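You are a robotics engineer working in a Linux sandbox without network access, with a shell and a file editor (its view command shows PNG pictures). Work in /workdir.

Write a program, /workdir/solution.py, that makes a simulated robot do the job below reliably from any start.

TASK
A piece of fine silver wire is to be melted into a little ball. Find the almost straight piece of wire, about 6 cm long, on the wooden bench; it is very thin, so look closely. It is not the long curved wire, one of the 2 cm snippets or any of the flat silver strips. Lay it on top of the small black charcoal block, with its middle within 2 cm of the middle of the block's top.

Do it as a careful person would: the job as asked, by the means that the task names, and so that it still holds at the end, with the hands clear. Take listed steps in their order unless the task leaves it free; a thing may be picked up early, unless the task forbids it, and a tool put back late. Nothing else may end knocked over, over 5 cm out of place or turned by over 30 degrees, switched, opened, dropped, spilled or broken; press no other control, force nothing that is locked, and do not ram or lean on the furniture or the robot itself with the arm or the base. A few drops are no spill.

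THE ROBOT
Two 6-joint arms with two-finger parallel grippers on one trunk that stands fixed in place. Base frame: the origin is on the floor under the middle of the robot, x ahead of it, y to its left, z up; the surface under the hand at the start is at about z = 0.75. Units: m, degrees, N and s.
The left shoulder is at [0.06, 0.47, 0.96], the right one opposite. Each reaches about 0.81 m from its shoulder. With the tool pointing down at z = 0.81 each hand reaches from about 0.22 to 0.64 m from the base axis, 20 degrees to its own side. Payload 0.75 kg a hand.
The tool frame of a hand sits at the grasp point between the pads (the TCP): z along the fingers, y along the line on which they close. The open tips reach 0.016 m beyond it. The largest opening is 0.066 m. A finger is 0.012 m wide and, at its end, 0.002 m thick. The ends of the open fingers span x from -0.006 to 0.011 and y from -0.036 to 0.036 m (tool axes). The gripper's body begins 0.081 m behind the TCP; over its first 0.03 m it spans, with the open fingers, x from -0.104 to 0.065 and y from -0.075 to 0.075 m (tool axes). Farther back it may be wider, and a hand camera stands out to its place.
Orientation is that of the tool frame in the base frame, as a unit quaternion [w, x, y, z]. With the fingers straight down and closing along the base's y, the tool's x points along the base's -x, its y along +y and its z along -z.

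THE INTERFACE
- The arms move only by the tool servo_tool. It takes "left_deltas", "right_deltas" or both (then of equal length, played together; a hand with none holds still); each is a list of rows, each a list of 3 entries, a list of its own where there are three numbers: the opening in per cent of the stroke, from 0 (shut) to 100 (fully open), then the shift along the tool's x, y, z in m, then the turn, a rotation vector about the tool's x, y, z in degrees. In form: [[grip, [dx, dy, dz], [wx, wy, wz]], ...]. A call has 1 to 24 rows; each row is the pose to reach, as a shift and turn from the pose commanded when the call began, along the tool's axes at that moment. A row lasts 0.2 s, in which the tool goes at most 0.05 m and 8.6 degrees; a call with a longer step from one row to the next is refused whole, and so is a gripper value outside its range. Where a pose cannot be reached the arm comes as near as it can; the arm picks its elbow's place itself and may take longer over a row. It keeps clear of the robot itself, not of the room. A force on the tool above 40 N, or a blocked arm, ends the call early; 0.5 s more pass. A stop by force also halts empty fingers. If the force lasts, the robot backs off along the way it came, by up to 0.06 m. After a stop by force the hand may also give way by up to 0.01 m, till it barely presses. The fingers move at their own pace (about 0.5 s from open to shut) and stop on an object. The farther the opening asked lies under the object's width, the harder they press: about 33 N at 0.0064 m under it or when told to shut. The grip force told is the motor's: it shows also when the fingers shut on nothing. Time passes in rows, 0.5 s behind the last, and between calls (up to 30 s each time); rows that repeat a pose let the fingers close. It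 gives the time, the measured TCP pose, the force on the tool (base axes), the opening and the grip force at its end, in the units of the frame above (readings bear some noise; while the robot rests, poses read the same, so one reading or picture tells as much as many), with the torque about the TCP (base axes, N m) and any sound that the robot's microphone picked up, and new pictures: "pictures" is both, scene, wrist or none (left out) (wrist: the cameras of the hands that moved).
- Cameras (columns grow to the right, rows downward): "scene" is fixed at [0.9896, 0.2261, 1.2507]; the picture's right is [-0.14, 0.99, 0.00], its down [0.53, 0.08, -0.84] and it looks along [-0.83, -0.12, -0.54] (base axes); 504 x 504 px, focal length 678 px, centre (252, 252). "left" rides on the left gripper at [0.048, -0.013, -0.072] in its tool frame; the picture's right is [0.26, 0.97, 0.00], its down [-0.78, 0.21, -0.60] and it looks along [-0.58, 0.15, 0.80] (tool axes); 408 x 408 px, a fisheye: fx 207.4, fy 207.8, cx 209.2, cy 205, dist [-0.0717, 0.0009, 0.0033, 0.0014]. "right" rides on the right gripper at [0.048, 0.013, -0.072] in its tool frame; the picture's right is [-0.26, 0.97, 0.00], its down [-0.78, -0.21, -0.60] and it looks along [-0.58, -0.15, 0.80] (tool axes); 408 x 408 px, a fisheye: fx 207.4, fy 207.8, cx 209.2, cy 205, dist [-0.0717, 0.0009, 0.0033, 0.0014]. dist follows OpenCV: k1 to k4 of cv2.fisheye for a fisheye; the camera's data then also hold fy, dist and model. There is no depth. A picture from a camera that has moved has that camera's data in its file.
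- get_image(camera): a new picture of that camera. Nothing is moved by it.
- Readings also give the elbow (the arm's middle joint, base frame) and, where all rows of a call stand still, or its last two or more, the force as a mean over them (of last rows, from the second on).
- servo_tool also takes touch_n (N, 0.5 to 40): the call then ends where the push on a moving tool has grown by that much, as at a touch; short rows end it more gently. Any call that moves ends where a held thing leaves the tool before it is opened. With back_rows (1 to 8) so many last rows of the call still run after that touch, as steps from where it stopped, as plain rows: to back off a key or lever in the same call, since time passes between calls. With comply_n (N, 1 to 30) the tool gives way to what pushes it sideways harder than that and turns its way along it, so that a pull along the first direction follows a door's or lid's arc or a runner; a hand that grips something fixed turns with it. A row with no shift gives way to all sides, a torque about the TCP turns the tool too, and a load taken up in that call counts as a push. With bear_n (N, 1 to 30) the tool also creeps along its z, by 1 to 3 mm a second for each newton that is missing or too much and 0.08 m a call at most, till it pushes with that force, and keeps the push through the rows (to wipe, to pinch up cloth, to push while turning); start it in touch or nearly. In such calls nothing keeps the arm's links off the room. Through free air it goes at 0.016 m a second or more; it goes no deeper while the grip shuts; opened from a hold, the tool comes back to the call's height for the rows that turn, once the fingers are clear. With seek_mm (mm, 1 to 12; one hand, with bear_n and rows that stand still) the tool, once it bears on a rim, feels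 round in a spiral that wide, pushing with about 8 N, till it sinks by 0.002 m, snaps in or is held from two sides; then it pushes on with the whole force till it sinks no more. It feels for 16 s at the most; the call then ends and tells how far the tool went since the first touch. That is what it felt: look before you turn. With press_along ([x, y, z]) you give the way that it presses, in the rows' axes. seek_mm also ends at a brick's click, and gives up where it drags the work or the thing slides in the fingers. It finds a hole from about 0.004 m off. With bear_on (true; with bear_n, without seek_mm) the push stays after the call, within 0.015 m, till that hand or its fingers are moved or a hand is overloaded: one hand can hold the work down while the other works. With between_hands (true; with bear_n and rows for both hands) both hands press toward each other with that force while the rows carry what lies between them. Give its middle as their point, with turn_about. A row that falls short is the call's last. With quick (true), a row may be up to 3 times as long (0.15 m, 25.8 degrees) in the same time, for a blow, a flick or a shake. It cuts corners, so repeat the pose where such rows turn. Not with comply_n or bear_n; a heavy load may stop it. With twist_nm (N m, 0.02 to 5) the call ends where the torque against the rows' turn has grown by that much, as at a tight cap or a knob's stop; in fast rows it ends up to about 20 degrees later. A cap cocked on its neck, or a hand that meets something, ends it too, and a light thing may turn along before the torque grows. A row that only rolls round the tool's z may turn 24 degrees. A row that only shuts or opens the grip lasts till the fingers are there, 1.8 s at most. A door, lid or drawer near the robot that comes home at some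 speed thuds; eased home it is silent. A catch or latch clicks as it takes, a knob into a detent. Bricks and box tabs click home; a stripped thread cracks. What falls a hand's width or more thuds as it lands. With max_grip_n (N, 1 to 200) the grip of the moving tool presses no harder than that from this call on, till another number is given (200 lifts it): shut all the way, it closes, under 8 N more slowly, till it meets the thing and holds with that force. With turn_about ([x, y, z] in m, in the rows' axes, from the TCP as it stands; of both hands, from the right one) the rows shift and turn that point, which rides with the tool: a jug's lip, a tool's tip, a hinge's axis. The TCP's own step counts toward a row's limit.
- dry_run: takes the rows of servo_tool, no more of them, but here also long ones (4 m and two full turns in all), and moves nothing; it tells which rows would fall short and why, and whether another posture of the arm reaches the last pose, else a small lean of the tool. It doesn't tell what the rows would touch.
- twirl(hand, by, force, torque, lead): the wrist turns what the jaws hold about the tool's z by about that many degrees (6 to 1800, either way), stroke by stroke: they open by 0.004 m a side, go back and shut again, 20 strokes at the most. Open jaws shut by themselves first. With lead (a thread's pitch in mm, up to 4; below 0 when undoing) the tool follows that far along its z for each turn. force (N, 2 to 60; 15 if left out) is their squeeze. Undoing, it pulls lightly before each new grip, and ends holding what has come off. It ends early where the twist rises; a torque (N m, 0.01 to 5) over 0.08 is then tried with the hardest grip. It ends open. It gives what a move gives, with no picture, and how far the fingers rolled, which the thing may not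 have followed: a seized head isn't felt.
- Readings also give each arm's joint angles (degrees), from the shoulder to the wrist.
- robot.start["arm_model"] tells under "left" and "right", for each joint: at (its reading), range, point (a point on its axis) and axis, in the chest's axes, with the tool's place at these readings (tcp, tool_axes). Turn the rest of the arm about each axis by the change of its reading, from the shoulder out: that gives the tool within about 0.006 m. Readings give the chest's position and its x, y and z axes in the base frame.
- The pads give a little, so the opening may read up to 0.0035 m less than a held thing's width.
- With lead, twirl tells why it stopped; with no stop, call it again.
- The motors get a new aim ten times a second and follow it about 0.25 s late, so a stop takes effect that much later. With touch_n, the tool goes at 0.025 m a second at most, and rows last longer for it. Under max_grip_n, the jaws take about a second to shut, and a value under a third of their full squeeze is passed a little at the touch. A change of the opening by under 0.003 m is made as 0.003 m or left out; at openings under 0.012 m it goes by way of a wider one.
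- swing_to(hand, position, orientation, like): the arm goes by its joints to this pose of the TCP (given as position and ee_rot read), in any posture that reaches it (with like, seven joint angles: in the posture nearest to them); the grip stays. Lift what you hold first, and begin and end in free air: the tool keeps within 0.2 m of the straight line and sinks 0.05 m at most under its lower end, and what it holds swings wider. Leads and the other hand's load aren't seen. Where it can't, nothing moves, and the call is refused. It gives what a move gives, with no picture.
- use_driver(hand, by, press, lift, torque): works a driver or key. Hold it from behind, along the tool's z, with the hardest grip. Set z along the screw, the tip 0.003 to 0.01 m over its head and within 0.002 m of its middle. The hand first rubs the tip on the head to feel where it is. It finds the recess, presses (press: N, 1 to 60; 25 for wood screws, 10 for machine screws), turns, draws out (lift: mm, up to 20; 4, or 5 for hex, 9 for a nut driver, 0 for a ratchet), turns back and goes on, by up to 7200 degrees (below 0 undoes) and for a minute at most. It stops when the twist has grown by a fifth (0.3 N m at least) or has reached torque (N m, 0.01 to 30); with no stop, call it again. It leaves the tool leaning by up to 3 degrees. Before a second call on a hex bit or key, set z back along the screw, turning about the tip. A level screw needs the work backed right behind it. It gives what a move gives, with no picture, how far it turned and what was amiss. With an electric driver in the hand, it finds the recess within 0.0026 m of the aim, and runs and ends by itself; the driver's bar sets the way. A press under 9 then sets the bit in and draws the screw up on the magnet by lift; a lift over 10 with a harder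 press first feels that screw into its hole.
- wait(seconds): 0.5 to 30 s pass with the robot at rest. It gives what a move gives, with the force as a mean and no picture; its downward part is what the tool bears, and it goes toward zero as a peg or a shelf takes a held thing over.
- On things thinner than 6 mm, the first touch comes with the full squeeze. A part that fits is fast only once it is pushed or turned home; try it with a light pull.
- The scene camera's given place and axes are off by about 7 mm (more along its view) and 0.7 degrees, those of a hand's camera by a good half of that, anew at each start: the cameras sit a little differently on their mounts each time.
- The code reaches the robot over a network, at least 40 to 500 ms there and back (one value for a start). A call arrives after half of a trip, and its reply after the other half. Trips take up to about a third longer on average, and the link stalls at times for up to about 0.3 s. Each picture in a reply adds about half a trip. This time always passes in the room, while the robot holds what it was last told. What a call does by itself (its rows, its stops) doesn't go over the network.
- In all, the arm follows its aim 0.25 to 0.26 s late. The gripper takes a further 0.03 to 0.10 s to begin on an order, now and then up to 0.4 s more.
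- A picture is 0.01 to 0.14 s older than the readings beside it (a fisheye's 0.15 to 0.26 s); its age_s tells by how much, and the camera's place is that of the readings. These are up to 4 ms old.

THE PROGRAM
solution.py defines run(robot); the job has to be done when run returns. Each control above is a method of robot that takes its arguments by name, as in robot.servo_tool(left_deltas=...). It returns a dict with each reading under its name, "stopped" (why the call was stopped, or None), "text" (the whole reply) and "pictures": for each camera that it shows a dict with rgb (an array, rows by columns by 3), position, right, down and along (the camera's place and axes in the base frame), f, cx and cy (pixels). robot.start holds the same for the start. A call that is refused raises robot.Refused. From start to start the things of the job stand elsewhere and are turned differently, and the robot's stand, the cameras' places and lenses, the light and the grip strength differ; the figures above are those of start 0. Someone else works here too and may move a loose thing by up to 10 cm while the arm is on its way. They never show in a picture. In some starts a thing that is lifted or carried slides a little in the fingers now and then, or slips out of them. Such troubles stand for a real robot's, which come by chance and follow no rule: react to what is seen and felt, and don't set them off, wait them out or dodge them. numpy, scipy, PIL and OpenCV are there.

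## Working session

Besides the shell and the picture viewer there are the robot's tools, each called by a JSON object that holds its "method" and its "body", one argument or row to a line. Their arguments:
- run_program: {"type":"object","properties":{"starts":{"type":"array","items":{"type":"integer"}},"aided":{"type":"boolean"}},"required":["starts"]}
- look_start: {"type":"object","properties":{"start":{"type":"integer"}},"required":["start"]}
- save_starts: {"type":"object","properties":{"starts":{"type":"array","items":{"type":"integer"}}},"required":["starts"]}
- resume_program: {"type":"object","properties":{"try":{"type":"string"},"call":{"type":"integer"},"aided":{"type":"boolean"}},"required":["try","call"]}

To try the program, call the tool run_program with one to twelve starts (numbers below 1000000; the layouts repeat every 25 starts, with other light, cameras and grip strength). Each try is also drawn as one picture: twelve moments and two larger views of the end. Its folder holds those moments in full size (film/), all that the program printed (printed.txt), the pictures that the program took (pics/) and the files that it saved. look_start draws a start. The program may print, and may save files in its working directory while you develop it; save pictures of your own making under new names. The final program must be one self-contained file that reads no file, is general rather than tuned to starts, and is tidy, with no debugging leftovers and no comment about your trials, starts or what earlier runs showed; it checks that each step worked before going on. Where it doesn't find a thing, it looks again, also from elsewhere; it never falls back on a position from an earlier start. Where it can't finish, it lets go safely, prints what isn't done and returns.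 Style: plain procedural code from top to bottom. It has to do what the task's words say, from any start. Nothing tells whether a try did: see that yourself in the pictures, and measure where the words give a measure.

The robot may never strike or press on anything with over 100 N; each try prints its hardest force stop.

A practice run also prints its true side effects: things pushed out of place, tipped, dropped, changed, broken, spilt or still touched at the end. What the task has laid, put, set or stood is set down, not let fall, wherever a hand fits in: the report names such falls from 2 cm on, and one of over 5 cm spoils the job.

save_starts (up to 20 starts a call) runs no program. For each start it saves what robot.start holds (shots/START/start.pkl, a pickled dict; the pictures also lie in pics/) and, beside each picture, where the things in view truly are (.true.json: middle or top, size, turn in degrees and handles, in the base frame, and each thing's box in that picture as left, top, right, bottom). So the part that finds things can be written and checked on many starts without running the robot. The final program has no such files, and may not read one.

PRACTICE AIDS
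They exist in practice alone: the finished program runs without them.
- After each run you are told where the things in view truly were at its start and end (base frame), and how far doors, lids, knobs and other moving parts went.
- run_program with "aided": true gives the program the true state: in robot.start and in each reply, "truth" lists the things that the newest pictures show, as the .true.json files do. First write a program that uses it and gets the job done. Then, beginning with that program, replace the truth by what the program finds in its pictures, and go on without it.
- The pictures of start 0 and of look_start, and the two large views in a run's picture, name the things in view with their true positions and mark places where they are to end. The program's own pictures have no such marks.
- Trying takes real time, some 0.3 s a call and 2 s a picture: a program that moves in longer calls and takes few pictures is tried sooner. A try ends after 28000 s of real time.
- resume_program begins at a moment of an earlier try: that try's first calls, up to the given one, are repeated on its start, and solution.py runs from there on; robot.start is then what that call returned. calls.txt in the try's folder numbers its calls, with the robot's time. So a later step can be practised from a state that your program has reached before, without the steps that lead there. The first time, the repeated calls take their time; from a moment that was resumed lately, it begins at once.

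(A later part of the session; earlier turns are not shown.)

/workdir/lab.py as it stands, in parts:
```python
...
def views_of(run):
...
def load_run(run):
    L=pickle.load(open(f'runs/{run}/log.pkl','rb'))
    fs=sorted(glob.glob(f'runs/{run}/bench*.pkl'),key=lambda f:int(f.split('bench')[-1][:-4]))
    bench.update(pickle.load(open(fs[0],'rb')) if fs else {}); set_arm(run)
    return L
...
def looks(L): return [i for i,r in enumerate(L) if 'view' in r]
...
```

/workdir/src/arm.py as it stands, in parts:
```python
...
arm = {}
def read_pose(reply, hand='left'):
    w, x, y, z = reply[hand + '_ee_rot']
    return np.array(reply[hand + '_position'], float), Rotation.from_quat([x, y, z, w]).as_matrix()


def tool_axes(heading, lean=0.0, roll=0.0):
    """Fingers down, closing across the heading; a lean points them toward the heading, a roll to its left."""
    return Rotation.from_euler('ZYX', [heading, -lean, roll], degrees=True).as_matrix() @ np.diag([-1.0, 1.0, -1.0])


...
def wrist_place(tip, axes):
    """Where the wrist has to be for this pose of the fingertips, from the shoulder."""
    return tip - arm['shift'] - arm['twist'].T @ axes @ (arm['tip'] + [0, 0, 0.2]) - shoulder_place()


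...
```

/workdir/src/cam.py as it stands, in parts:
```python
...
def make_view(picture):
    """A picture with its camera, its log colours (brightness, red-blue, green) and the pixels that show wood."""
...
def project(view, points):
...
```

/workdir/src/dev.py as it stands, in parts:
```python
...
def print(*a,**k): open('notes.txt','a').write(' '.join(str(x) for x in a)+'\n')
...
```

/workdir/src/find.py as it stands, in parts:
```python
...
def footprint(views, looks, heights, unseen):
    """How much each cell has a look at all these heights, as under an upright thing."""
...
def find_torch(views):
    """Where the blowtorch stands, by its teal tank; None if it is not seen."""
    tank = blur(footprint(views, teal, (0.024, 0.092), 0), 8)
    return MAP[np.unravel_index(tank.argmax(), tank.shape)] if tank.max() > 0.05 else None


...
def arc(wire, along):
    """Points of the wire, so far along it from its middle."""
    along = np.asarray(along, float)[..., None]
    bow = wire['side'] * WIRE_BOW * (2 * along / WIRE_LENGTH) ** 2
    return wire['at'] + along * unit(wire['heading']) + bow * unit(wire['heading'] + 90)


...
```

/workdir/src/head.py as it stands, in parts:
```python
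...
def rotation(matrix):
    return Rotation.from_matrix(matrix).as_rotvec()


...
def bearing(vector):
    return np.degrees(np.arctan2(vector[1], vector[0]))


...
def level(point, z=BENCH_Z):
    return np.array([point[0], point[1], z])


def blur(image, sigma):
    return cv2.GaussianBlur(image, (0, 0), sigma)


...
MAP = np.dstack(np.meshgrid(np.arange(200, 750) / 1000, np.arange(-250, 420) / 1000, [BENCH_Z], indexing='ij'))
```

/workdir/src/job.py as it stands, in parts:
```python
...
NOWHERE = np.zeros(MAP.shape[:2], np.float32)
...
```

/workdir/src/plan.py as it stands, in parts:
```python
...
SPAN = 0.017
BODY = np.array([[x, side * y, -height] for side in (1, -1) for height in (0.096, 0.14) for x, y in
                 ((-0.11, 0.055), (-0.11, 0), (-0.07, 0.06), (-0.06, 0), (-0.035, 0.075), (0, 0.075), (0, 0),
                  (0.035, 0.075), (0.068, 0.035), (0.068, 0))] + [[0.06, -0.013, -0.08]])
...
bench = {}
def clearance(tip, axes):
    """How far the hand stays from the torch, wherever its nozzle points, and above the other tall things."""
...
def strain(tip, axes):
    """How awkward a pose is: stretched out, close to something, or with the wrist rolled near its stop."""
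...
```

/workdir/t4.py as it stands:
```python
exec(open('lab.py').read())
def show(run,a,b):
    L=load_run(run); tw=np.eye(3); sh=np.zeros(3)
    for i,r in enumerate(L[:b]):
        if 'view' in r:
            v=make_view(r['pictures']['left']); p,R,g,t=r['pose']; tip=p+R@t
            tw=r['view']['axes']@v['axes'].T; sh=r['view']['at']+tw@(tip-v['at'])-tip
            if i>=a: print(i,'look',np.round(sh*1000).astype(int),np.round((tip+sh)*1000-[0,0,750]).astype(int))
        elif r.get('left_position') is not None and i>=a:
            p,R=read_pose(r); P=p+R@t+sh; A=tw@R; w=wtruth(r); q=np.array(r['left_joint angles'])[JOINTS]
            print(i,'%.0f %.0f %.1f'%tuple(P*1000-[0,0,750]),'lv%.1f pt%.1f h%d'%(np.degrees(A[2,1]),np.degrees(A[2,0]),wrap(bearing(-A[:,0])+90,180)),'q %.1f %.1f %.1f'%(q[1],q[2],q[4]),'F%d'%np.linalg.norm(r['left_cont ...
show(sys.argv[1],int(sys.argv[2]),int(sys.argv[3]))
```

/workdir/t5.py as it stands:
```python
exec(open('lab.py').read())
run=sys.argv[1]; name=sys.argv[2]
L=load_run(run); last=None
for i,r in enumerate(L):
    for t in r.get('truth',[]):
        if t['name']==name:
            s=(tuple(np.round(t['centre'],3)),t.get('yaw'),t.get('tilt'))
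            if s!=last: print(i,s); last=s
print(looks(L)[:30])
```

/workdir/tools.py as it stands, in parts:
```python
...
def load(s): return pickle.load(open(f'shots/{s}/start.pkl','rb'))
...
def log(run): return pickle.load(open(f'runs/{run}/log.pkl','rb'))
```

```bash
cd /workdir; python3 t20.py 060_start8 060_start34 060_start59 060_start31 2>&1 | tail -5; cat lab.py | head -40; python3 t5.py 060_start59 'blowtorch' | head; python3 -c "
exec(open('lab.py').read())
L=load_run('060_start59')
print([t['name'] for t in L[0]['truth']])"
```

```text
060_start8 ['11(4)', '24(12)', '26(12)', '20(11)']
060_start34 ['11(3)', '22(12)', '22(10)', '21(11)']
060_start59 ['11(3)', '21(10)', '24(11)', '22(12)']
060_start31 ['11(6)', '26(21)', '28(21)', '28(21)']
import pickle,numpy as np,cv2,time,glob,sys
for f in ('head','cam','find'): exec(open(f'src/{f}.py').read())
from tools import sheet,save
def views_of(run):
    L=pickle.load(open(f'runs/{run}/log.pkl','rb')); out=[]
    T={}
    for r in L:
        for t in r.get('truth',[]): T.setdefault(t['name'],t)
    scene=make_view([r for r in L[1:] if 'scene' in r.get('pictures',{})][0]['pictures']['scene'])
    for r in L:
        if 'view' in r:
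            v=make_view(r['pictures']['left']); v['raw']=(v['at'],v['axes']); p,R,g,t=r['pose']; v['clear']=clear_of_fingers(v,p+R@t,R,g); v.update(r['view']); v['pose']=r.get('pose'); out.append(v)
    return scene,out,T
def ortho(v,img=None,z=0.75,box=np.s_[20:480,130:560]):
    return sample(v,v['rgb'] if img is None else img,MAP[box]+[0,0,z-0.75],cv2.INTER_CUBIC)[::-1,::-1]
for f in ('arm','plan'): exec(open(f'src/{f}.py').read())
def set_arm(run):
    r=pickle.load(open(f'runs/{run}/log.pkl','rb'))[0]
    arm.update(model=r['arm_model']['left'],chest=np.array(r['chest position']),shift=np.zeros(3),twist=np.eye(3),tip=np.array([0.004,0,0.015]))
def draw_plan(wire,route,box=np.s_[30:430,150:530]):
    im=(np.dstack([bench['things'],bench['things'],np.maximum(bench['thick'],0.35*must_lean(MAP))])*255).astype('u1').copy()
    px=lambda p:(int(round((p[1]+.25)*1000)),int(round((p[0]-.2)*1000)))
    for x,y,h,c,_ in route[::4]:
        p=level([x,y]); cv2.line(im,px(p-.029*unit(h)),px(p+.029*unit(h)),(0,200,0) if c<15 else (255,0,0),1)
    return im[box][::-1,::-1]
def note(*a): pass
exec(open('src/job.py').read())
def load_run(run):
    L=pickle.load(open(f'runs/{run}/log.pkl','rb'))
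    fs=sorted(glob.glob(f'runs/{run}/bench*.pkl'),key=lambda f:int(f.split('bench')[-1][:-4]))
    bench.update(pickle.load(open(fs[0],'rb')) if fs else {}); set_arm(run)
    return L
def view_at(L,i):
    r=L[i]; v=make_view(r['pictures']['left']); p,R,g,t=r['pose']; v['clear']=clear_of_fingers(v,p+R@t,R,g); v.update(r['view']); return v
def looks(L): return [i for i,r in enumerate(L) if 'view' in r]
def wtruth(r):
    w=[t for t in r.get('truth',[]) if t['name']=='short silver wire']
    return w[0] if w else None
[7, 11, 15, 19, 22, 26, 29, 33, 39, 41, 43, 45, 48, 50, 63, 65, 78, 90, 104, 117, 130, 148, 161, 179, 192, 207, 222, 240, 252, 266]
['charcoal block', 'fourth silver bezel strip bend', 'soldering pick', 'third silver bezel strip bend', 'second silver bezel strip bend', 'thin silver offcut', 'first silver bezel strip bend', 'silver star plate', 'silver star plate', 'brass tweezers', 'silver bezel strip', 'short silver offcut', 'brass tweezers arm', 'long silver offcut', 'silver star plate', 'steel bench block']
```

View /workdir/o.png

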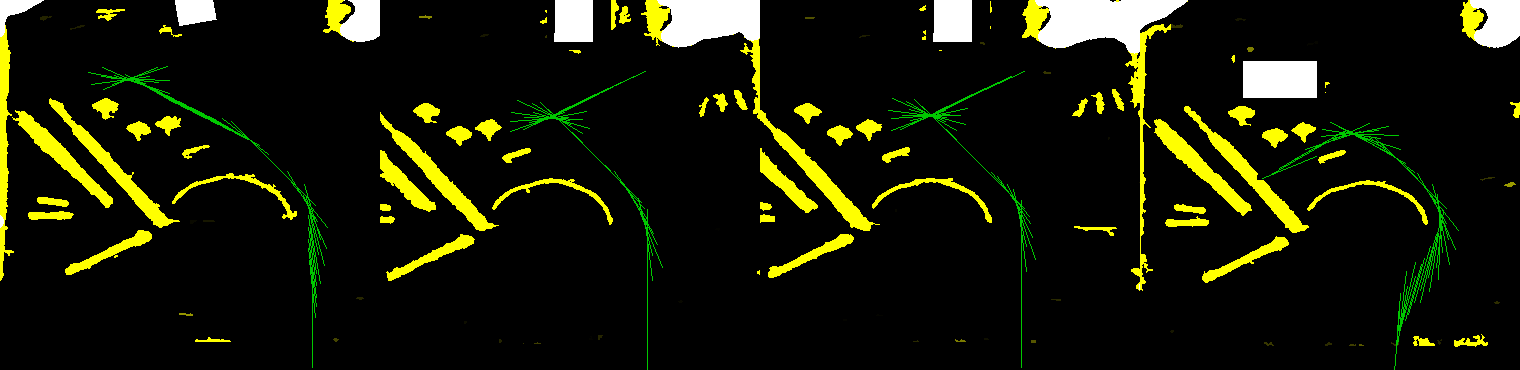

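View /workdir/start0/pics/000_scene.png

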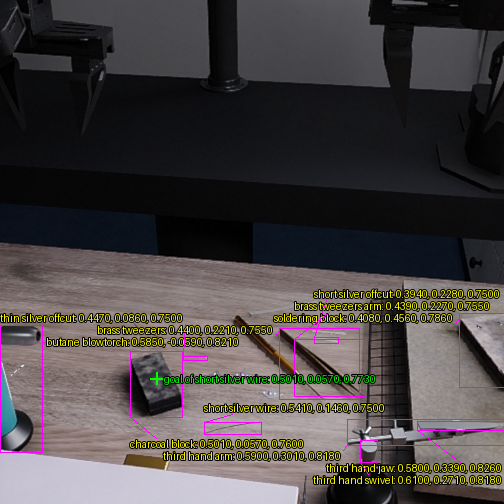

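```bash
cd /workdir; python3 t4.py 060_start34 48 80; echo; python3 t4.py 060_start59 46 92;  python3 t5.py 060_start59 'butane blowtorch'; python3 t5.py 060_start34 'butane blowtorch' | head -5
```

```text
48 look [ -9  -7 -13] [519  57  37]
49 544 106 36.7 lv-30.2 pt-0.7 h-76 q 47.6 71.7 42.0 F18 ('520 36', -90, 0)
50 567 160 35.7 lv-17.7 pt-2.3 h-83 q 51.7 58.7 57.7 F22 ('520 36', -90, 0)
51 594 213 33.7 lv0.2 pt-4.3 h-82 q 60.3 39.2 75.9 F29 ('520 36', -90, 0)
52 look [ 3  4 -5] [606 224  41]
53 595 210 31.7 lv-0.5 pt-4.4 h-82 q 60.4 41.1 74.5 F7 None
54 look [ 2  4 -7] [594 210  30]
55 593 234 31.3 lv0.3 pt-4.5 h-82 q 56.9 47.9 71.5 F24 None
56 look [ 2  4 -6] [593 234  32]
57 593 212 41.4 lv0.1 pt-4.5 h-82 q 58.6 42.5 74.8 F29 None
58 look [ 2  4 -7] [592 212  41]
60 569 162 41.1 lv-17.2 pt-2.4 h-83 q 52.6 57.5 60.3 F26 None
61 544 111 42.4 lv-30.4 pt-1.0 h-78 q 48.6 70.9 46.0 F23 None
62 517 62 31.9 lv-36.8 pt-0.4 h-65 q 46.1 82.3 27.9 F20 None
63 look [-14  -3  -4] [501  55  35]
64 517 59 33.5 lv-36.6 pt0.4 h-65 q 48.6 73.1 33.8 F18 ('520 36', -90, 0)
65 look [ -8  -4 -14] [523  58  24]
66 510 78 32.2 lv-36.6 pt-0.2 h-65 q 42.5 87.3 24.8 F19 ('520 36', -90, 0)
67 look [-11  -8 -13] [507  74  33]
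68 517 59 40.9 lv-37.1 pt0.2 h-66 q 43.9 82.4 25.4 F16 ('520 36', -90, 0)
69 look [-10  -7 -13] [518  59  41]
70 512 54 10.3 lv-37.2 pt-0.5 h-65 q 47.0 83.5 21.9 F4 ('520 36', -90, 0)
71 509 56 0.4 lv-36.7 pt-0.3 h-65 q 47.8 83.7 21.6 F20 ('520 36', -90, 0)
72 509 56 0.6 lv-36.7 pt-0.0 h-65 q 47.8 83.6 21.7 F16 ('521 35', -90, 0)
73 505 62 0.0 lv-37.2 pt-0.2 h-66 q 47.0 86.1 21.7 F17 ('535 40', -134, 0)
74 502 68 -0.4 lv-37.6 pt-0.4 h-66 q 46.3 88.0 21.8 F23 ('535 40', -134, 0)
75 493 83 -0.7 lv-37.5 pt-0.4 h-66 q 44.3 92.6 21.9 F26 ('535 40', -134, 0)
76 495 82 0.0 lv-38.3 pt-1.0 h-67 q 44.6 92.6 22.3 F4 ('535 40', -134, 0)
77 502 79 25.3 lv-39.8 pt-2.2 h-67 q 42.0 92.8 22.2 F15 ('535 40', -134, 0)
79 502 82 30.0 lv-34.8 pt2.2 h-70 q 43.0 85.4 30.9 F17 ('535 40', -134, 0)

47 518 62 32.8 lv-37.0 pt0.3 h-65 q 44.4 83.1 23.8 F5 ('520 35', -90, 0)
48 look [-10  -6 -13] [518  61  34]
49 509 80 34.1 lv-37.0 pt-0.2 h-66 q 41.7 88.4 23.9 F19 ('520 35', -90, 0)
50 look [-11  -7 -13] [508  80  34]
51 511 55 9.0 lv-37.3 pt-0.1 h-66 q 47.1 83.6 21.4 F15 ('520 35', -90, 0)
52 511 54 0.5 lv-36.8 pt0.2 h-65 q 48.2 82.8 21.3 F15 ('522 34', -90, 2)
53 511 54 0.4 lv-36.9 pt0.2 h-65 q 48.3 82.7 21.3 F18 ('522 34', -90, 2)
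54 507 61 -0.6 lv-37.6 pt-0.4 h-66 q 47.3 85.7 21.0 F16 ('521 35', -89, 3)
55 504 71 -0.6 lv-36.9 pt-0.2 h-66 q 46.2 87.6 21.0 F13 ('519 44', -89, 4)
56 496 89 -1.1 lv-36.9 pt-0.3 h-66 q 44.0 92.4 21.0 F17 ('511 61', -89, 2)
57 499 88 -0.8 lv-37.8 pt-0.7 h-66 q 44.4 92.4 21.0 F21 ('512 61', -89, 2)
58 499 88 0.9 lv-37.8 pt-1.2 h-66 q 44.1 92.6 20.6 F18 ('512 61', -89, 0)
60 499 87 40.2 lv-38.0 pt-1.4 h-66 q 39.0 93.2 21.9 F17 ('512 61', -89, 0)
61 500 91 34.3 lv-33.1 pt2.7 h-70 q 41.4 86.1 31.3 F15 ('512 61', -89, 0)
62 502 95 31.6 lv-23.2 pt0.0 h-66 q 42.6 79.1 37.3 F8 ('512 61', -89, 0)
63 look [ -4   1 -12] [509 103  33]
64 503 95 34.2 lv-23.3 pt-0.1 h-66 q 42.8 78.7 38.1 F17 ('512 61', -89, 0)
65 look [ -4   1 -13] [502  95  33]
66 506 80 8.8 lv-24.0 pt-0.5 h-66 q 47.1 75.8 35.7 F17 ('512 61', -89, 0)
67 506 80 0.6 lv-24.0 pt-0.5 h-66 q 48.1 75.7 34.9 F20 ('512 61', -89, 2)
68 506 79 0.4 lv-24.0 pt-0.5 h-66 q 48.2 75.6 34.9 F20 ('512 60', -89, 3)
69 500 86 -0.2 lv-23.9 pt-0.3 h-67 q 46.8 78.4 33.9 F19 ('512 61', -89, 5)
70 496 96 -0.2 lv-23.5 pt0.2 h-67 q 45.6 80.7 33.7 F21 ('509 69', -88, 1)
71 493 102 -0.2 lv-23.2 pt0.1 h-67 q 44.8 82.3 33.4 F19 ('507 75', -88, 1)
72 487 117 -0.9 lv-23.2 pt-0.1 h-66 q 42.7 86.9 31.4 F23 ('499 82', -43, 180)
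73 487 117 -1.0 lv-23.6 pt-0.1 h-66 q 42.6 87.1 31.0 F27 ('499 82', -43, 180)
74 489 116 1.9 lv-23.9 pt-0.6 h-66 q 42.4 87.1 30.7 F16 ('499 82', -43, 180)
76 492 115 37.0 lv-24.8 pt-1.3 h-66 q 38.3 87.1 33.1 F12 ('499 82', -43, 180)
77 490 126 31.8 lv-7.4 pt-0.4 h-66 q 45.1 70.2 56.5 F19 ('499 82', -43, 180)
78 look [  1   6 -10] [496 130  35]
79 495 103 9.2 lv-16.8 pt-0.1 h-67 q 46.6 75.0 43.8 F5 ('499 82', -43, 180)
80 494 103 2.2 lv-16.2 pt0.2 h-67 q 47.4 74.8 43.7 F22 ('499 82', -43, 175)
81 494 103 2.3 lv-16.2 pt0.2 h-67 q 47.4 74.7 43.8 F15 ('499 82', -43, 177)
82 486 114 1.7 lv-15.8 pt-0.1 h-67 q 45.3 78.9 41.9 F21 ('491 92', -44, 175)
83 482 123 1.8 lv-15.8 pt-0.3 h-67 q 44.0 81.7 40.8 F21 ('488 99', -44, 178)
84 479 131 1.6 lv-15.8 pt0.2 h-67 q 43.0 83.7 40.3 F22 ('484 107', -44, 179)
85 479 131 1.9 lv-16.0 pt-0.0 h-67 q 42.9 83.8 40.0 F12 ('485 107', -44, 179)
86 481 130 8.2 lv-16.4 pt-0.4 h-67 q 42.1 84.0 40.0 F19 ('485 106', -44, 180)
88 482 130 34.8 lv-16.4 pt-0.4 h-67 q 39.4 83.4 43.1 F8 ('485 106', -44, 180)
89 492 120 33.4 lv0.0 pt-0.4 h-67 q 51.1 58.1 69.4 F22 ('485 106', -44, 180)
90 look [ 2  8 -9] [493 122  35]
91 490 110 8.1 lv-1.0 pt-0.5 h-68 q 54.3 57.1 66.5 F19 ('485 106', -44, 180)
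4 ((np.float64(0.585), np.float64(-0.009), np.float64(0.821)), -90.0, 0)
129 ((np.float64(0.579), np.float64(-0.026), np.float64(0.821)), -79.0, 0)
[7, 11, 15, 19, 22, 26, 29, 33, 39, 41, 43, 45, 48, 50, 63, 65, 78, 90, 104, 117, 130, 148, 161, 179, 192, 207, 222, 240, 252, 266]
4 ((np.float64(0.585), np.float64(-0.009), np.float64(0.821)), -90.0, 0)
125 ((np.float64(0.591), np.float64(-0.003), np.float64(0.821)), -109.0, 0)
135 ((np.float64(0.591), np.float64(-0.002), np.float64(0.821)), -107.0, 0)
232 ((np.float64(0.591), np.float64(-0.001), np.float64(0.822)), -107.0, 1)
234 ((np.float64(0.591), np.float64(-0.002), np.float64(0.821)), -106.0, 0)
```

```bash
cd /workdir; cat runs/060_start34/calls.txt | sed -n 40,80p | cut -c1-150; python3 -c "
exec(open('lab.py').read())
L=load_run('060_start59')
for r in L:
    for t in r.get('truth',[]):
        if 'torch' in t['name']: print(t); break
    else: continue
    break
"
```

```text
40 75.7 s servo_tool
41 77.5 s servo_tool
42 77.7 s get_image
43 79.5 s servo_tool
44 79.7 s get_image
45 81.8 s servo_tool
46 81.9 s get_image
47 84.6 s servo_tool
48 84.7 s get_image
49 87.3 s servo_tool
50 88.5 s servo_tool
51 90.2 s servo_tool
52 90.3 s get_image
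53 92.2 s servo_tool
54 92.3 s get_image
55 94.2 s servo_tool
56 94.3 s get_image
57 96.9 s servo_tool
58 97.0 s get_image
59 100.2 s get_image
60 101.8 s servo_tool
61 103.1 s servo_tool
62 104.7 s servo_tool
63 104.8 s get_image
64 106.9 s servo_tool
65 107.0 s get_image
66 109.9 s servo_tool
67 110.0 s get_image
68 113.9 s servo_tool
69 114.0 s get_image
70 119.0 s servo_tool
71 120.7 s servo_tool
72 122.1 s servo_tool
73 124.5 s servo_tool
74 126.1 s servo_tool
75 128.6 s servo_tool
76 129.8 s servo_tool
77 131.8 s servo_tool
78 131.9 s get_image
79 133.3 s servo_tool
80 135.1 s servo_tool
{'name': 'torch igniter button', 'centre': [0.585, -0.025, 0.897], 'handles': [[0.585, -0.025, 0.902]], 'moves': 'slides', 'axis': [0.0, 0.0, -1.0], 'now': -0.0, 'shut_open': [0.0, 0.005]}
```

```bash
cd /workdir; cat > t23.py <<'E'
exec(open('lab.py').read())
L=load_run(sys.argv[1]); ims=[]
for i,r in enumerate(L[:int(sys.argv[2])]):
    p=r.get('pictures',{})
    if 'scene' in p:
        im=np.asarray(p['scene']['rgb'])[150:504,0:260].copy(); cv2.putText(im,str(i),(5,20),0,0.7,(255,255,0),2); ims.append(im)
cv2.imwrite('o.png',np.hstack(ims[:6])[...,::-1])
E
python3 t23.py 060_start59 140
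```

```text
(no output)
```

View /workdir/o.png

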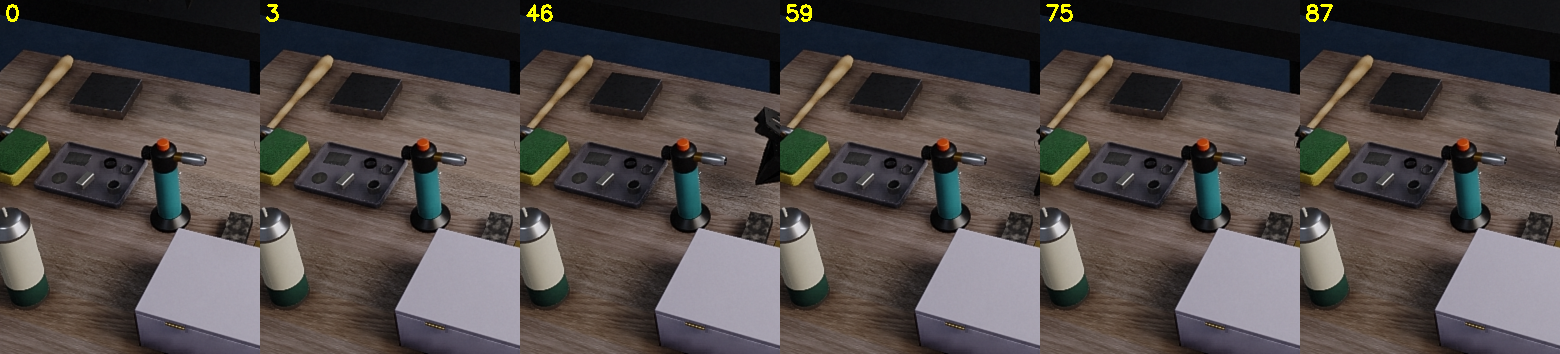

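```bash
cd /workdir; sed -i 's/ims\[:6\]/ims[-6:]/' t23.py; python3 t23.py 060_start59 160; python3 t4.py 060_start59 91 131
```

```text
91 490 110 8.1 lv-1.0 pt-0.5 h-68 q 54.3 57.1 66.5 F19 ('485 106', -44, 180)
92 486 112 6.1 lv-0.9 pt-0.2 h-69 q 53.8 58.7 65.8 F19 ('485 106', -44, 180)
93 483 113 0.5 lv-0.1 pt0.4 h-69 q 54.5 58.5 66.3 F23 ('485 106', -44, 179)
94 483 113 0.5 lv-0.1 pt0.4 h-69 q 54.5 58.4 66.4 F20 ('485 106', -44, 179)
95 476 126 0.2 lv0.2 pt0.2 h-73 q 51.8 63.8 63.9 F25 ('478 118', -49, 177)
96 485 110 0.5 lv0.5 pt-0.2 h-79 q 55.6 56.1 67.5 F24 ('487 104', -50, 179)
97 480 124 -0.2 lv0.1 pt-0.1 h-88 q 52.8 62.0 64.3 F16 ('482 116', -58, 180)
98 487 116 -0.0 lv-0.1 pt-0.3 h87 q 54.9 57.6 66.4 F24 ('488 109', -60, 180)
99 487 116 -0.1 lv-0.1 pt-0.3 h87 q 54.9 57.6 66.3 F23 ('488 108', -61, 180)
100 487 115 10.4 lv-0.4 pt-0.8 h87 q 53.6 58.1 66.5 F24 ('487 109', -61, 180)
102 489 114 32.7 lv-0.7 pt-1.1 h87 q 51.7 57.4 68.7 F12 ('487 109', -61, 180)
103 497 118 34.4 lv-0.0 pt0.2 h-82 q 53.8 52.9 72.7 F24 ('487 109', -61, 180)
104 look [ 2  8 -9] [497 117  34]
105 490 112 7.8 lv-0.4 pt-0.7 h-85 q 54.4 57.0 66.8 F5 ('487 109', -61, 180)
106 487 114 -0.1 lv-0.1 pt-0.2 h-85 q 55.1 57.2 66.5 F12 ('487 109', -61, 180)
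107 487 114 -0.1 lv-0.1 pt-0.2 h-85 q 55.1 57.2 66.4 F11 ('487 109', -61, 180)
108 484 129 -0.3 lv0.3 pt0.2 h88 q 52.7 62.1 64.5 F24 ('484 123', -66, 179)
109 489 114 -0.1 lv0.2 pt-0.2 h81 q 55.7 56.1 67.1 F23 ('489 109', -71, 178)
110 490 127 -0.3 lv0.2 pt0.2 h73 q 54.2 59.0 66.0 F22 ('489 121', -76, 179)
111 490 116 -0.0 lv0.4 pt-0.2 h68 q 55.8 55.7 67.4 F22 ('491 111', -79, 179)
112 490 116 -0.1 lv0.4 pt-0.2 h68 q 55.9 55.7 67.4 F13 ('490 110', -79, 179)
113 491 115 10.2 lv0.1 pt-0.7 h68 q 54.5 56.3 67.5 F18 ('489 111', -79, 180)
115 490 116 29.6 lv0.2 pt-0.5 h68 q 52.6 56.1 69.8 F7 ('489 111', -79, 180)
116 499 114 34.0 lv-0.4 pt0.2 h78 q 54.8 51.0 73.2 F18 ('489 111', -79, 180)
117 look [ 2  7 -9] [499 114  34]
118 491 116 6.5 lv-0.0 pt-0.7 h76 q 54.6 56.9 66.7 F28 ('489 111', -79, 180)
119 489 117 -0.1 lv0.2 pt-0.4 h76 q 55.1 57.3 66.2 F22 ('489 111', -79, 179)
120 490 117 -0.1 lv0.2 pt-0.5 h76 q 55.1 57.2 66.2 F10 ('489 111', -79, 180)
121 490 130 -0.4 lv0.1 pt0.5 h70 q 54.2 59.2 66.1 F23 ('490 123', -85, 179)
122 487 113 -0.1 lv0.4 pt-0.1 h64 q 55.7 56.0 67.0 F24 ('488 108', -88, 177)
123 494 125 -0.3 lv0.2 pt0.1 h55 q 55.3 56.9 66.9 F10 ('494 120', -96, 180)
124 486 113 -0.3 lv0.2 pt-0.0 h50 q 55.4 56.5 66.7 F22 ('487 109', -98, 179)
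125 486 113 -0.4 lv0.2 pt-0.0 h50 q 55.5 56.4 66.8 F9 ('487 109', -98, 179)
126 487 112 9.1 lv0.1 pt-0.6 h50 q 54.4 56.8 67.0 F21 ('486 110', -98, 180)
128 486 113 28.7 lv0.1 pt-0.6 h50 q 52.3 56.8 69.0 F11 ('486 110', -98, 180)
129 494 109 33.9 lv0.0 pt0.2 h59 q 54.7 51.2 73.0 F17 ('486 110', -98, 180)
130 look [ 2  7 -9] [494 108  34]
```

View /workdir/o.png

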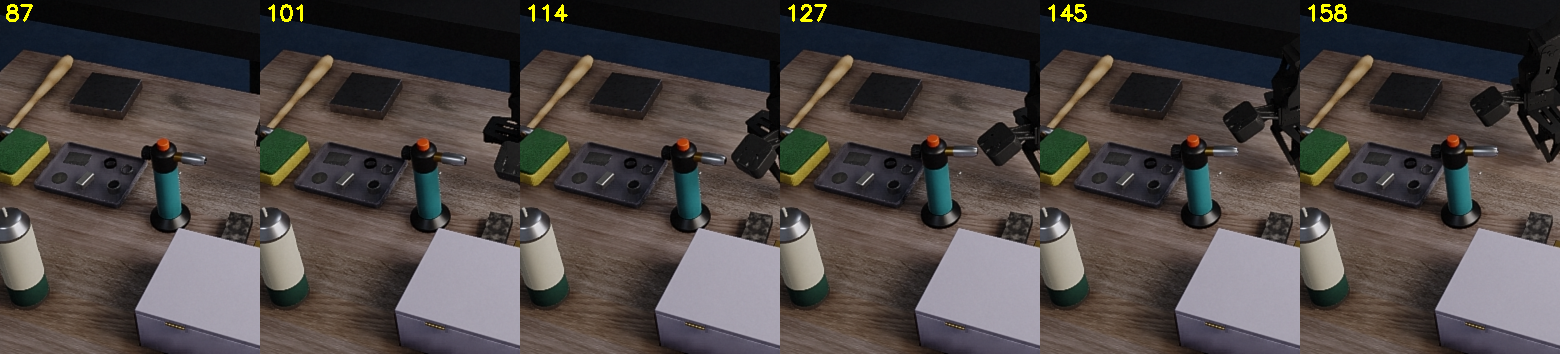

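```bash
cd /workdir; cat > t24.py <<'E'
exec(open('lab.py').read())
import os
for d in sorted(glob.glob('runs/0[4-6]*')):
    if not os.path.exists(d+'/log.pkl') or d<'runs/044': continue
    L=pickle.load(open(d+'/log.pkl','rb')); T=[(i,t) for i,r in enumerate(L) for t in r.get('truth',[]) if t['name']=='butane blowtorch']
    if T:
        a=T[0][1]; m=[(np.linalg.norm(np.array(t['centre'])-a['centre']),abs(t['yaw']-a['yaw'])) for i,t in T]; m=np.max(m,0)
        if m[0]>0.001 or m[1]>0: print(d,a['centre'],np.round(m,3))
print(a)
E
timeout 550 python3 t24.py
```

```text
runs/060_start34 [0.585, -0.009, 0.821] [ 0.022 20.   ]
runs/060_start59 [0.585, -0.009, 0.821] [ 0.018 11.   ]
{'name': 'butane blowtorch', 'centre': [0.585, -0.059, 0.821], 'size': [0.093, 0.062, 0.143], 'yaw': -90.0, 'tilt': 0, 'foot_top_z': [0.75, 0.893]}
```

```bash
cd /workdir; cat > t25.py <<'E'
exec(open('lab.py').read())
L=load_run(sys.argv[1]); ims=[]; tw=np.eye(3); sh=np.zeros(3); want=[int(x) for x in sys.argv[2:]]
for i,r in enumerate(L[:max(want)+1]):
    if 'view' in r:
        v=make_view(r['pictures']['left']); p,R,g,t=r['pose']; tip=p+R@t
        tw=r['view']['axes']@v['axes'].T; sh=r['view']['at']+tw@(tip-v['at'])-tip
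    elif r.get('left_position') is not None and i>8:
        p,R=read_pose(r); P=p+R@t+sh; A=tw@R
    if i in want:
        v=make_view(r['pictures']['scene']); im=cv2.resize(np.clip((v['rgb']/255.)**0.55*255,0,255).astype('u1'),None,fx=2,fy=2,interpolation=cv2.INTER_CUBIC)
        for q in BODY:
            u=project(v,P+A@q)*2+0.5; cv2.circle(im,(int(u[0]),int(u[1])),2,(255,0,0) if q[2]>-0.1 else (0,255,0),-1)
        u=(project(v,P+A@[-0.03,0,-0.08])*2).astype(int); im=np.pad(im,((250,250),(250,250),(0,0)))
        ims.append(im[u[1]+40:u[1]+460,u[0]+40:u[0]+460]); print(i,np.round(P,3),round(bearing(-A[:,0])))
cv2.imwrite('o.png',np.hstack(ims)[...,::-1])
E
python3 t25.py 060_start59 101 127 158 219
```

```text
101 [0.487 0.115 0.76 ] -2
127 [0.487 0.112 0.759] -40
158 [0.425 0.048 0.759] -45
219 [0.336 0.012 0.759] -90
```

View /workdir/o.png

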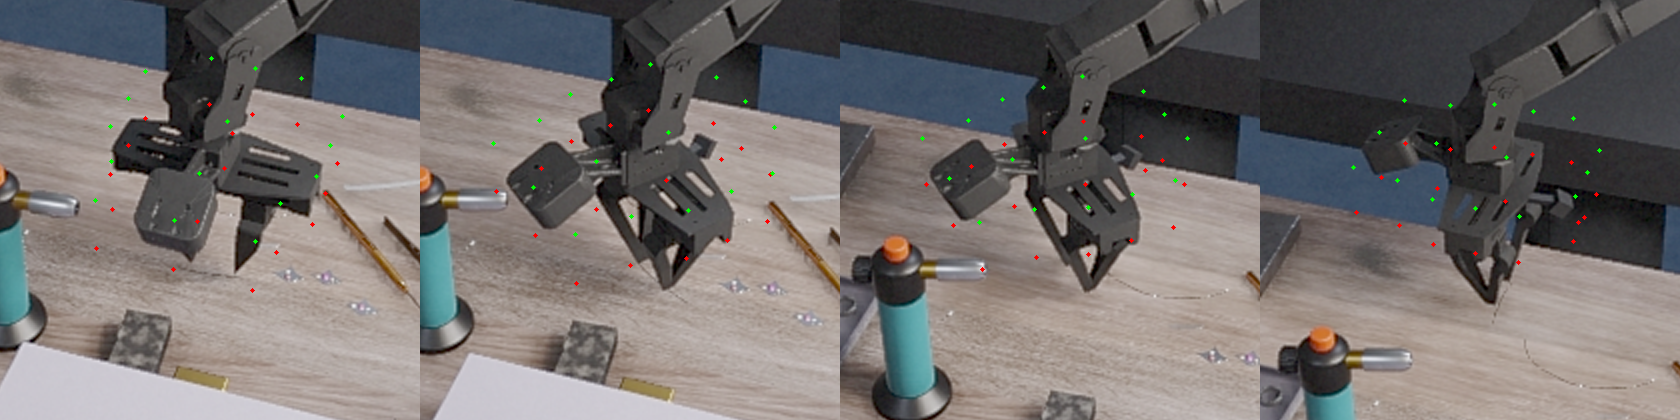

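```bash
cd /workdir; grep stroke runs/060_start8/notes.txt | sed -n 5,19p | cut -c8-100; cat > t26.py <<'E'
exec(open('lab.py').read())
for run in ['060_start34','060_start59','060_start8','060_start31','060_start32','060_start58']:
    scene,views,T=views_of(run); views=[v for v in views[:8] if v['fitted']]
    L=load_run(run); ax=[t['centre'] for r in L for t in r.get('truth',[]) if t['name']=='torch igniter button'][0]
    out=[]
    for vs in (views,views+[scene]):
        out.append(np.round((find_torch(vs)-ax)[:2]*1000))
    for hs in ((0.03,0.06,0.092),(0.02,0.1),(0.028,0.097)):
        f=blur(footprint(views+[scene],teal,hs,0),8); out.append(np.round((MAP[np.unravel_index(f.argmax(),f.shape)]-ax)[:2]*1000)); out.append(round(float(f.max()),2))
    print(run,ax,*out)
E
python3 t26.py; python3 - <<'E'
import json,glob
for s in range(15):
    T={}
    for f in glob.glob(f'/workdir/shots/{s}/pics/*.true.json')+glob.glob(f'/workdir/shots/{s}/*.true.json'):
        d=json.load(open(f)); d=d if isinstance(d,list) else d.get('things',d)
        for t in d: T[t['name']]=t
    print(s,*[(T[n]['centre'][:2] if n in T else None) for n in ('short silver wire','charcoal block','butane blowtorch')])
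E
```

```text
grip 52 tool -26 lean 3 r 0.573 w 0.563 q 57 land True [0, 1, 2] to [475, 66] -127 sag [-1, 0
grip 52 tool -31 lean 5 r 0.581 w 0.564 q 57 land True [1, 2, 3] to [458, 31] -121 sag [-1, 0
grip 52 tool -31 lean 4 r 0.594 w 0.580 q 62 land True [1, 1, 2] to [433, 3] -135 sag [-1, 1]
grip 52 tool -35 lean 4 r 0.602 w 0.588 q 65 land True [0, -1, 2] to [427, -9] -135 sag [-1, 
grip 52 tool -42 lean 5 r 0.607 w 0.591 q 66 land True [0, 0, 2] to [412, -21] -150 sag [-1, 
grip 52 tool -52 lean 5 r 0.608 w 0.593 q 67 land True [-3, 1, 2] to [387, -33] -164 sag [-2,
grip 52 tool -68 lean 4 r 0.607 w 0.593 q 67 land True [0, -1, 2] to [376, -33] -173 sag [-1,
grip 52 tool -74 lean 5 r 0.611 w 0.593 q 67 land True [-3, 4, 2] to [358, -39] -173 sag [-1,
grip 0 tool -89 lean 10 r 0.602 w 0.572 q 60 land True [-1, -1, 3] to [365, -45] -179 sag [-1
grip 0 tool -88 lean 10 r 0.605 w 0.576 q 61 land True [0, 0, 3] to [365, -45] -178 sag [-1, 
grip 0 tool -80 lean 10 r 0.609 w 0.583 q 63 land True [-2, 1, 3] to [362, -49] -171 sag [-1,
grip 0 tool -74 lean 10 r 0.612 w 0.588 q 65 land True [-2, 2, 3] to [367, -50] -164 sag [-1,
grip 0 tool -65 lean 5 r 0.619 w 0.600 q 70 land False [0, 5, 15] to [360, -57] -156 sag [0, 
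grip 0 tool -65 lean 5 r 0.616 w 0.597 q 68 land False [-1, 3, 11] to [360, -57] -155 sag [0,
grip 0 tool -64 lean 5 r 0.616 w 0.598 q 69 land True [1, 2, 2] to [360, -57] -155 sag [-1, -
060_start34 [0.585, -0.025, 0.897] [-19.  15.] [-17.  15.] [-1. 15.] 0.3 [-19.  16.] 0.65 [-22.  18.] 0.64
060_start59 [0.585, -0.025, 0.897] [-5. 10.] [-3. 10.] [ 9. 12.] 0.36 [-5. 10.] 0.61 [-7. 12.] 0.67
060_start8 [0.585, -0.075, 0.897] [  8. -14.] [  8. -14.] [ 29. -18.] 0.1 [  5. -13.] 0.79 [  2. -10.] 0.8
060_start31 [0.585, -0.075, 0.897] [ 1. 17.] [ 1. 17.] [ 9. 26.] 0.18 [-1. 17.] 0.83 [-4. 20.] 0.85
060_start32 [0.585, 0.025, 0.897] [ 2. 24.] [ 5. 24.] [20. 20.] 0.24 [ 0. 23.] 0.39 [-1. 25.] 0.47
060_start58 [0.585, -0.075, 0.897] [9. 5.] [11.  2.] [39. -5.] 0.11 [18. -1.] 0.45 [2. 9.] 0.32
0 [0.541, 0.146] [0.501, 0.057] [0.585, -0.059]
1 None [0.568, 0.169] [0.585, -0.059]
2 [0.354, 0.12] [0.488, 0.017] None
3 [0.345, -0.005] [0.613, 0.098] None
4 None [0.593, 0.199] None
5 None [0.529, 0.084] None
6 [0.437, 0.131] [0.522, 0.137] None
7 [0.337, 0.201] [0.495, 0.158] None
8 [0.518, 0.155] [0.606, 0.094] [0.585, -0.059]
9 [0.52, 0.035] [0.595, 0.082] [0.585, -0.009]
10 [0.404, 0.121] [0.537, 0.136] [0.585, -0.009]
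11 [0.446, 0.06] [0.578, 0.056] None
12 [0.406, 0.024] [0.457, 0.107] None
13 [0.422, 0.091] [0.629, 0.174] None
14 None [0.557, 0.162] [0.585, -0.059]
```

```bash
cd /workdir; cat > t27.py <<'E'
exec(open('lab.py').read())
L=load_run('060_start8'); arm['reply']=L[200]; arm['follow']=0.6; bench['touched']=NOWHERE
print([k for k in L[200]][:4])
i=[k for k in looks(L) if k>190][0]; r=L[i]; v=make_view(r['pictures']['left']); p,R,g,t=r['pose']; tip=p+R@t
arm['twist']=r['view']['axes']@v['axes'].T; arm['shift']=r['view']['at']+arm['twist']@(tip-v['at'])-tip; arm['tip']=t; arm['reply']=L[i-1]
print(arm['shift'],np.degrees(rotation(arm['twist'])))
wire=dict(at=level([.381,-.045]),heading=-179,side=1); tip=arc(wire,SPAN)
for lean in (0,1.5,3,4.5):
    print(lean,*['%.1f/%.3f/%.3f'%(strain(tip,tool_axes(-89,lean,roll)),np.linalg.norm(wrist_place(tip,tool_axes(-89,lean,roll))),clearance(tip,tool_axes(-89,lean,roll))) for roll in (0,8,16,24)])
E
python3 t27.py; python3 t4.py 060_start8 196 262 | cut -c1-90
```

```text
['stopped', 'text', 'clock', 'left_position']
[-0.00228074 -0.00443225  0.01166906] [-2.25611857  1.2543103  -0.0026874 ]
0 6.8/0.603/0.021 2.3/0.588/0.012 2.2/0.575/0.002 1.0/0.564/0.010
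1.5 4.8/0.598/0.024 1.5/0.583/0.015 1.7/0.570/0.005 0.9/0.559/0.011
3 2.7/0.593/0.027 0.7/0.578/0.018 1.2/0.565/0.008 0.8/0.555/0.012
4.5 1.5/0.588/0.029 0.3/0.573/0.021 0.9/0.560/0.011 0.7/0.550/0.013
197 372 -35 30.3 lv0.6 pt-4.3 h6 q 59.6 43.7 73.7 F7 ('382 -37', 172, 0)
198 374 -43 32.8 lv-0.5 pt-4.2 h12 q 62.8 36.9 77.6 F35 ('382 -37', 172, 0)
199 look [-2 -4 12] [374 -42  33]
200 387 -44 9.0 lv0.5 pt-5.5 h15 q 65.8 35.6 74.4 F31 ('382 -37', 172, 0)
201 388 -43 2.1 lv0.5 pt-5.2 h16 q 66.8 35.0 74.3 F15 ('382 -37', 172, 0)
202 388 -43 2.0 lv0.7 pt-5.2 h16 q 66.8 34.9 74.3 F18 ('382 -37', 172, 0)
203 372 -42 2.1 lv0.5 pt-4.5 h15 q 64.1 40.4 72.3 F30 ('379 -34', 165, 3)
204 374 -45 2.4 lv0.0 pt-4.4 h11 q 66.0 36.5 74.7 F11 ('381 -37', 161, 1)
205 355 -42 1.9 lv0.2 pt-4.2 h10 q 61.9 44.8 70.6 F24 ('379 -37', 159, 2)
206 358 -48 1.9 lv0.1 pt-4.6 h6 q 63.6 41.4 72.2 F31 ('381 -43', 157, 1)
207 358 -48 1.8 lv0.1 pt-4.6 h6 q 63.6 41.4 72.2 F8 ('381 -43', 157, 2)
208 359 -51 14.7 lv0.6 pt-5.8 h6 q 61.7 42.8 71.3 F35 ('381 -43', 157, 0)
210 359 -50 28.5 lv0.6 pt-5.8 h6 q 60.3 42.8 72.7 F16 ('381 -43', 157, 0)
211 356 -50 30.7 lv-0.1 pt-4.1 h11 q 62.1 38.7 76.7 F34 ('381 -43', 157, 0)
212 look [-3 -5 11] [356 -50  30]
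213 335 -57 32.3 lv0.3 pt-4.8 h10 q 59.4 43.8 73.5 F34 ('381 -43', 157, 0)
214 look [-3 -5 12] [335 -57  33]
215 356 -51 38.1 lv-0.1 pt-4.3 h10 q 61.3 38.9 77.0 F32 ('381 -43', 157, 0)
216 look [-3 -4 12] [356 -50  38]
217 366 -52 8.1 lv8.3 pt-4.9 h1 q 60.6 46.8 65.8 F34 ('381 -43', 157, 0)
218 366 -51 8.7 lv8.4 pt-5.0 h1 q 60.4 47.2 65.7 F35 ('381 -43', 157, 0)
219 365 -49 8.5 lv8.4 pt-5.0 h0 q 59.8 48.4 65.0 F33 ('381 -43', 157, 0)
220 365 -47 2.6 lv8.3 pt-4.7 h0 q 59.9 49.4 64.2 F14 ('382 -44', 157, 0)
221 365 -47 2.6 lv8.5 pt-4.7 h0 q 59.9 49.4 64.1 F11 ('382 -44', 157, 1)
222 358 -42 2.4 lv8.2 pt-4.4 h1 q 58.3 52.7 63.1 F28 ('381 -44', 160, 0)
223 357 -42 2.4 lv8.2 pt-4.2 h1 q 58.4 52.4 63.3 F21 ('381 -44', 160, 0)
224 358 -44 7.4 lv8.5 pt-4.9 h1 q 57.7 52.9 62.9 F23 ('381 -44', 160, 0)
226 358 -44 30.4 lv8.2 pt-5.2 h1 q 55.3 53.0 65.0 F14 ('381 -44', 160, 0)
227 374 -48 29.4 lv-0.1 pt-3.8 h1 q 66.3 30.5 81.2 F35 ('381 -44', 160, 0)
228 look [-2 -4 11] [374 -48  29]
229 369 -52 7.1 lv8.3 pt-5.3 h2 q 61.1 46.1 66.1 F34 ('381 -44', 160, 0)
230 368 -52 8.5 lv8.4 pt-5.3 h1 q 60.6 46.7 65.8 F34 ('381 -44', 160, 0)
231 367 -49 2.7 lv8.4 pt-4.6 h1 q 60.9 47.3 65.5 F23 ('381 -44', 160, 2)
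232 367 -49 2.7 lv8.4 pt-4.6 h1 q 60.9 47.3 65.5 F10 ('381 -44', 160, 3)
233 364 -45 2.5 lv8.1 pt-4.0 h2 q 60.2 48.7 65.6 F27 ('381 -45', 166, 5)
234 359 -43 2.3 lv8.2 pt-4.2 h2 q 59.1 51.0 64.3 F28 ('380 -45', 166, 0)
235 359 -44 2.4 lv8.2 pt-4.2 h2 q 59.2 50.8 64.4 F27 ('380 -45', 166, 0)
236 359 -46 8.0 lv8.3 pt-4.7 h2 q 58.6 50.8 64.4 F27 ('380 -45', 166, 0)
238 356 -44 29.9 lv7.8 pt-4.3 h2 q 56.5 50.6 67.3 F8 ('380 -45', 166, 0)
239 376 -50 33.3 lv0.2 pt-4.3 h2 q 66.4 29.6 81.3 F34 ('380 -45', 166, 0)
240 look [-2 -4 11] [376 -50  33]
241 367 -55 9.1 lv8.4 pt-5.5 h9 q 62.3 43.3 68.3 F36 ('380 -45', 166, 0)
242 367 -53 2.7 lv8.4 pt-4.8 h9 q 63.1 42.9 68.6 F29 ('380 -45', 166, 2)
243 367 -53 2.8 lv8.4 pt-4.8 h9 q 63.1 42.8 68.6 F15 ('380 -45', 166, 3)
244 362 -49 2.4 lv7.9 pt-4.0 h9 q 62.4 44.2 68.9 F11 ('381 -46', 174, 5)
245 359 -49 2.5 lv8.4 pt-4.1 h9 q 61.7 45.8 67.9 F31 ('380 -47', 174, 0)
246 359 -50 2.6 lv8.3 pt-4.2 h9 q 61.7 45.8 67.9 F11 ('380 -47', 174, 0)
247 358 -51 8.4 lv8.5 pt-4.5 h9 q 60.7 46.6 67.6 F25 ('380 -47', 174, 0)
249 358 -50 34.3 lv8.7 pt-4.2 h9 q 58.5 45.8 70.7 F8 ('380 -47', 174, 0)
250 374 -54 34.3 lv-0.1 pt-4.4 h9 q 67.4 27.4 82.3 F34 ('380 -47', 174, 0)
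251 look [-3 -4 11] [374 -54  34]
252 368 -58 7.7 lv8.3 pt-5.7 h16 q 64.5 39.1 71.0 F38 ('380 -47', 174, 0)
253 368 -56 2.7 lv8.3 pt-4.9 h16 q 65.2 38.6 71.4 F14 ('380 -47', 174, 2)
254 368 -56 2.7 lv8.3 pt-4.9 h16 q 65.2 38.6 71.4 F10 ('380 -47', 174, 2)
255 362 -52 2.8 lv8.5 pt-4.5 h16 q 63.5 42.2 70.1 F33 ('381 -48', -178, 0)
256 362 -52 2.8 lv8.5 pt-4.6 h16 q 63.4 42.4 69.9 F13 ('381 -48', -178, 0)
257 361 -53 6.2 lv8.4 pt-5.0 h16 q 62.7 43.1 69.5 F29 ('381 -48', -178, 0)
259 361 -53 33.4 lv8.7 pt-4.7 h16 q 60.7 41.8 73.1 F7 ('381 -48', -178, 0)
260 377 -54 33.5 lv-0.1 pt-4.7 h16 q 67.8 26.9 82.1 F33 ('381 -48', -178, 0)
261 look [-3 -5 11] [376 -54  33]
```

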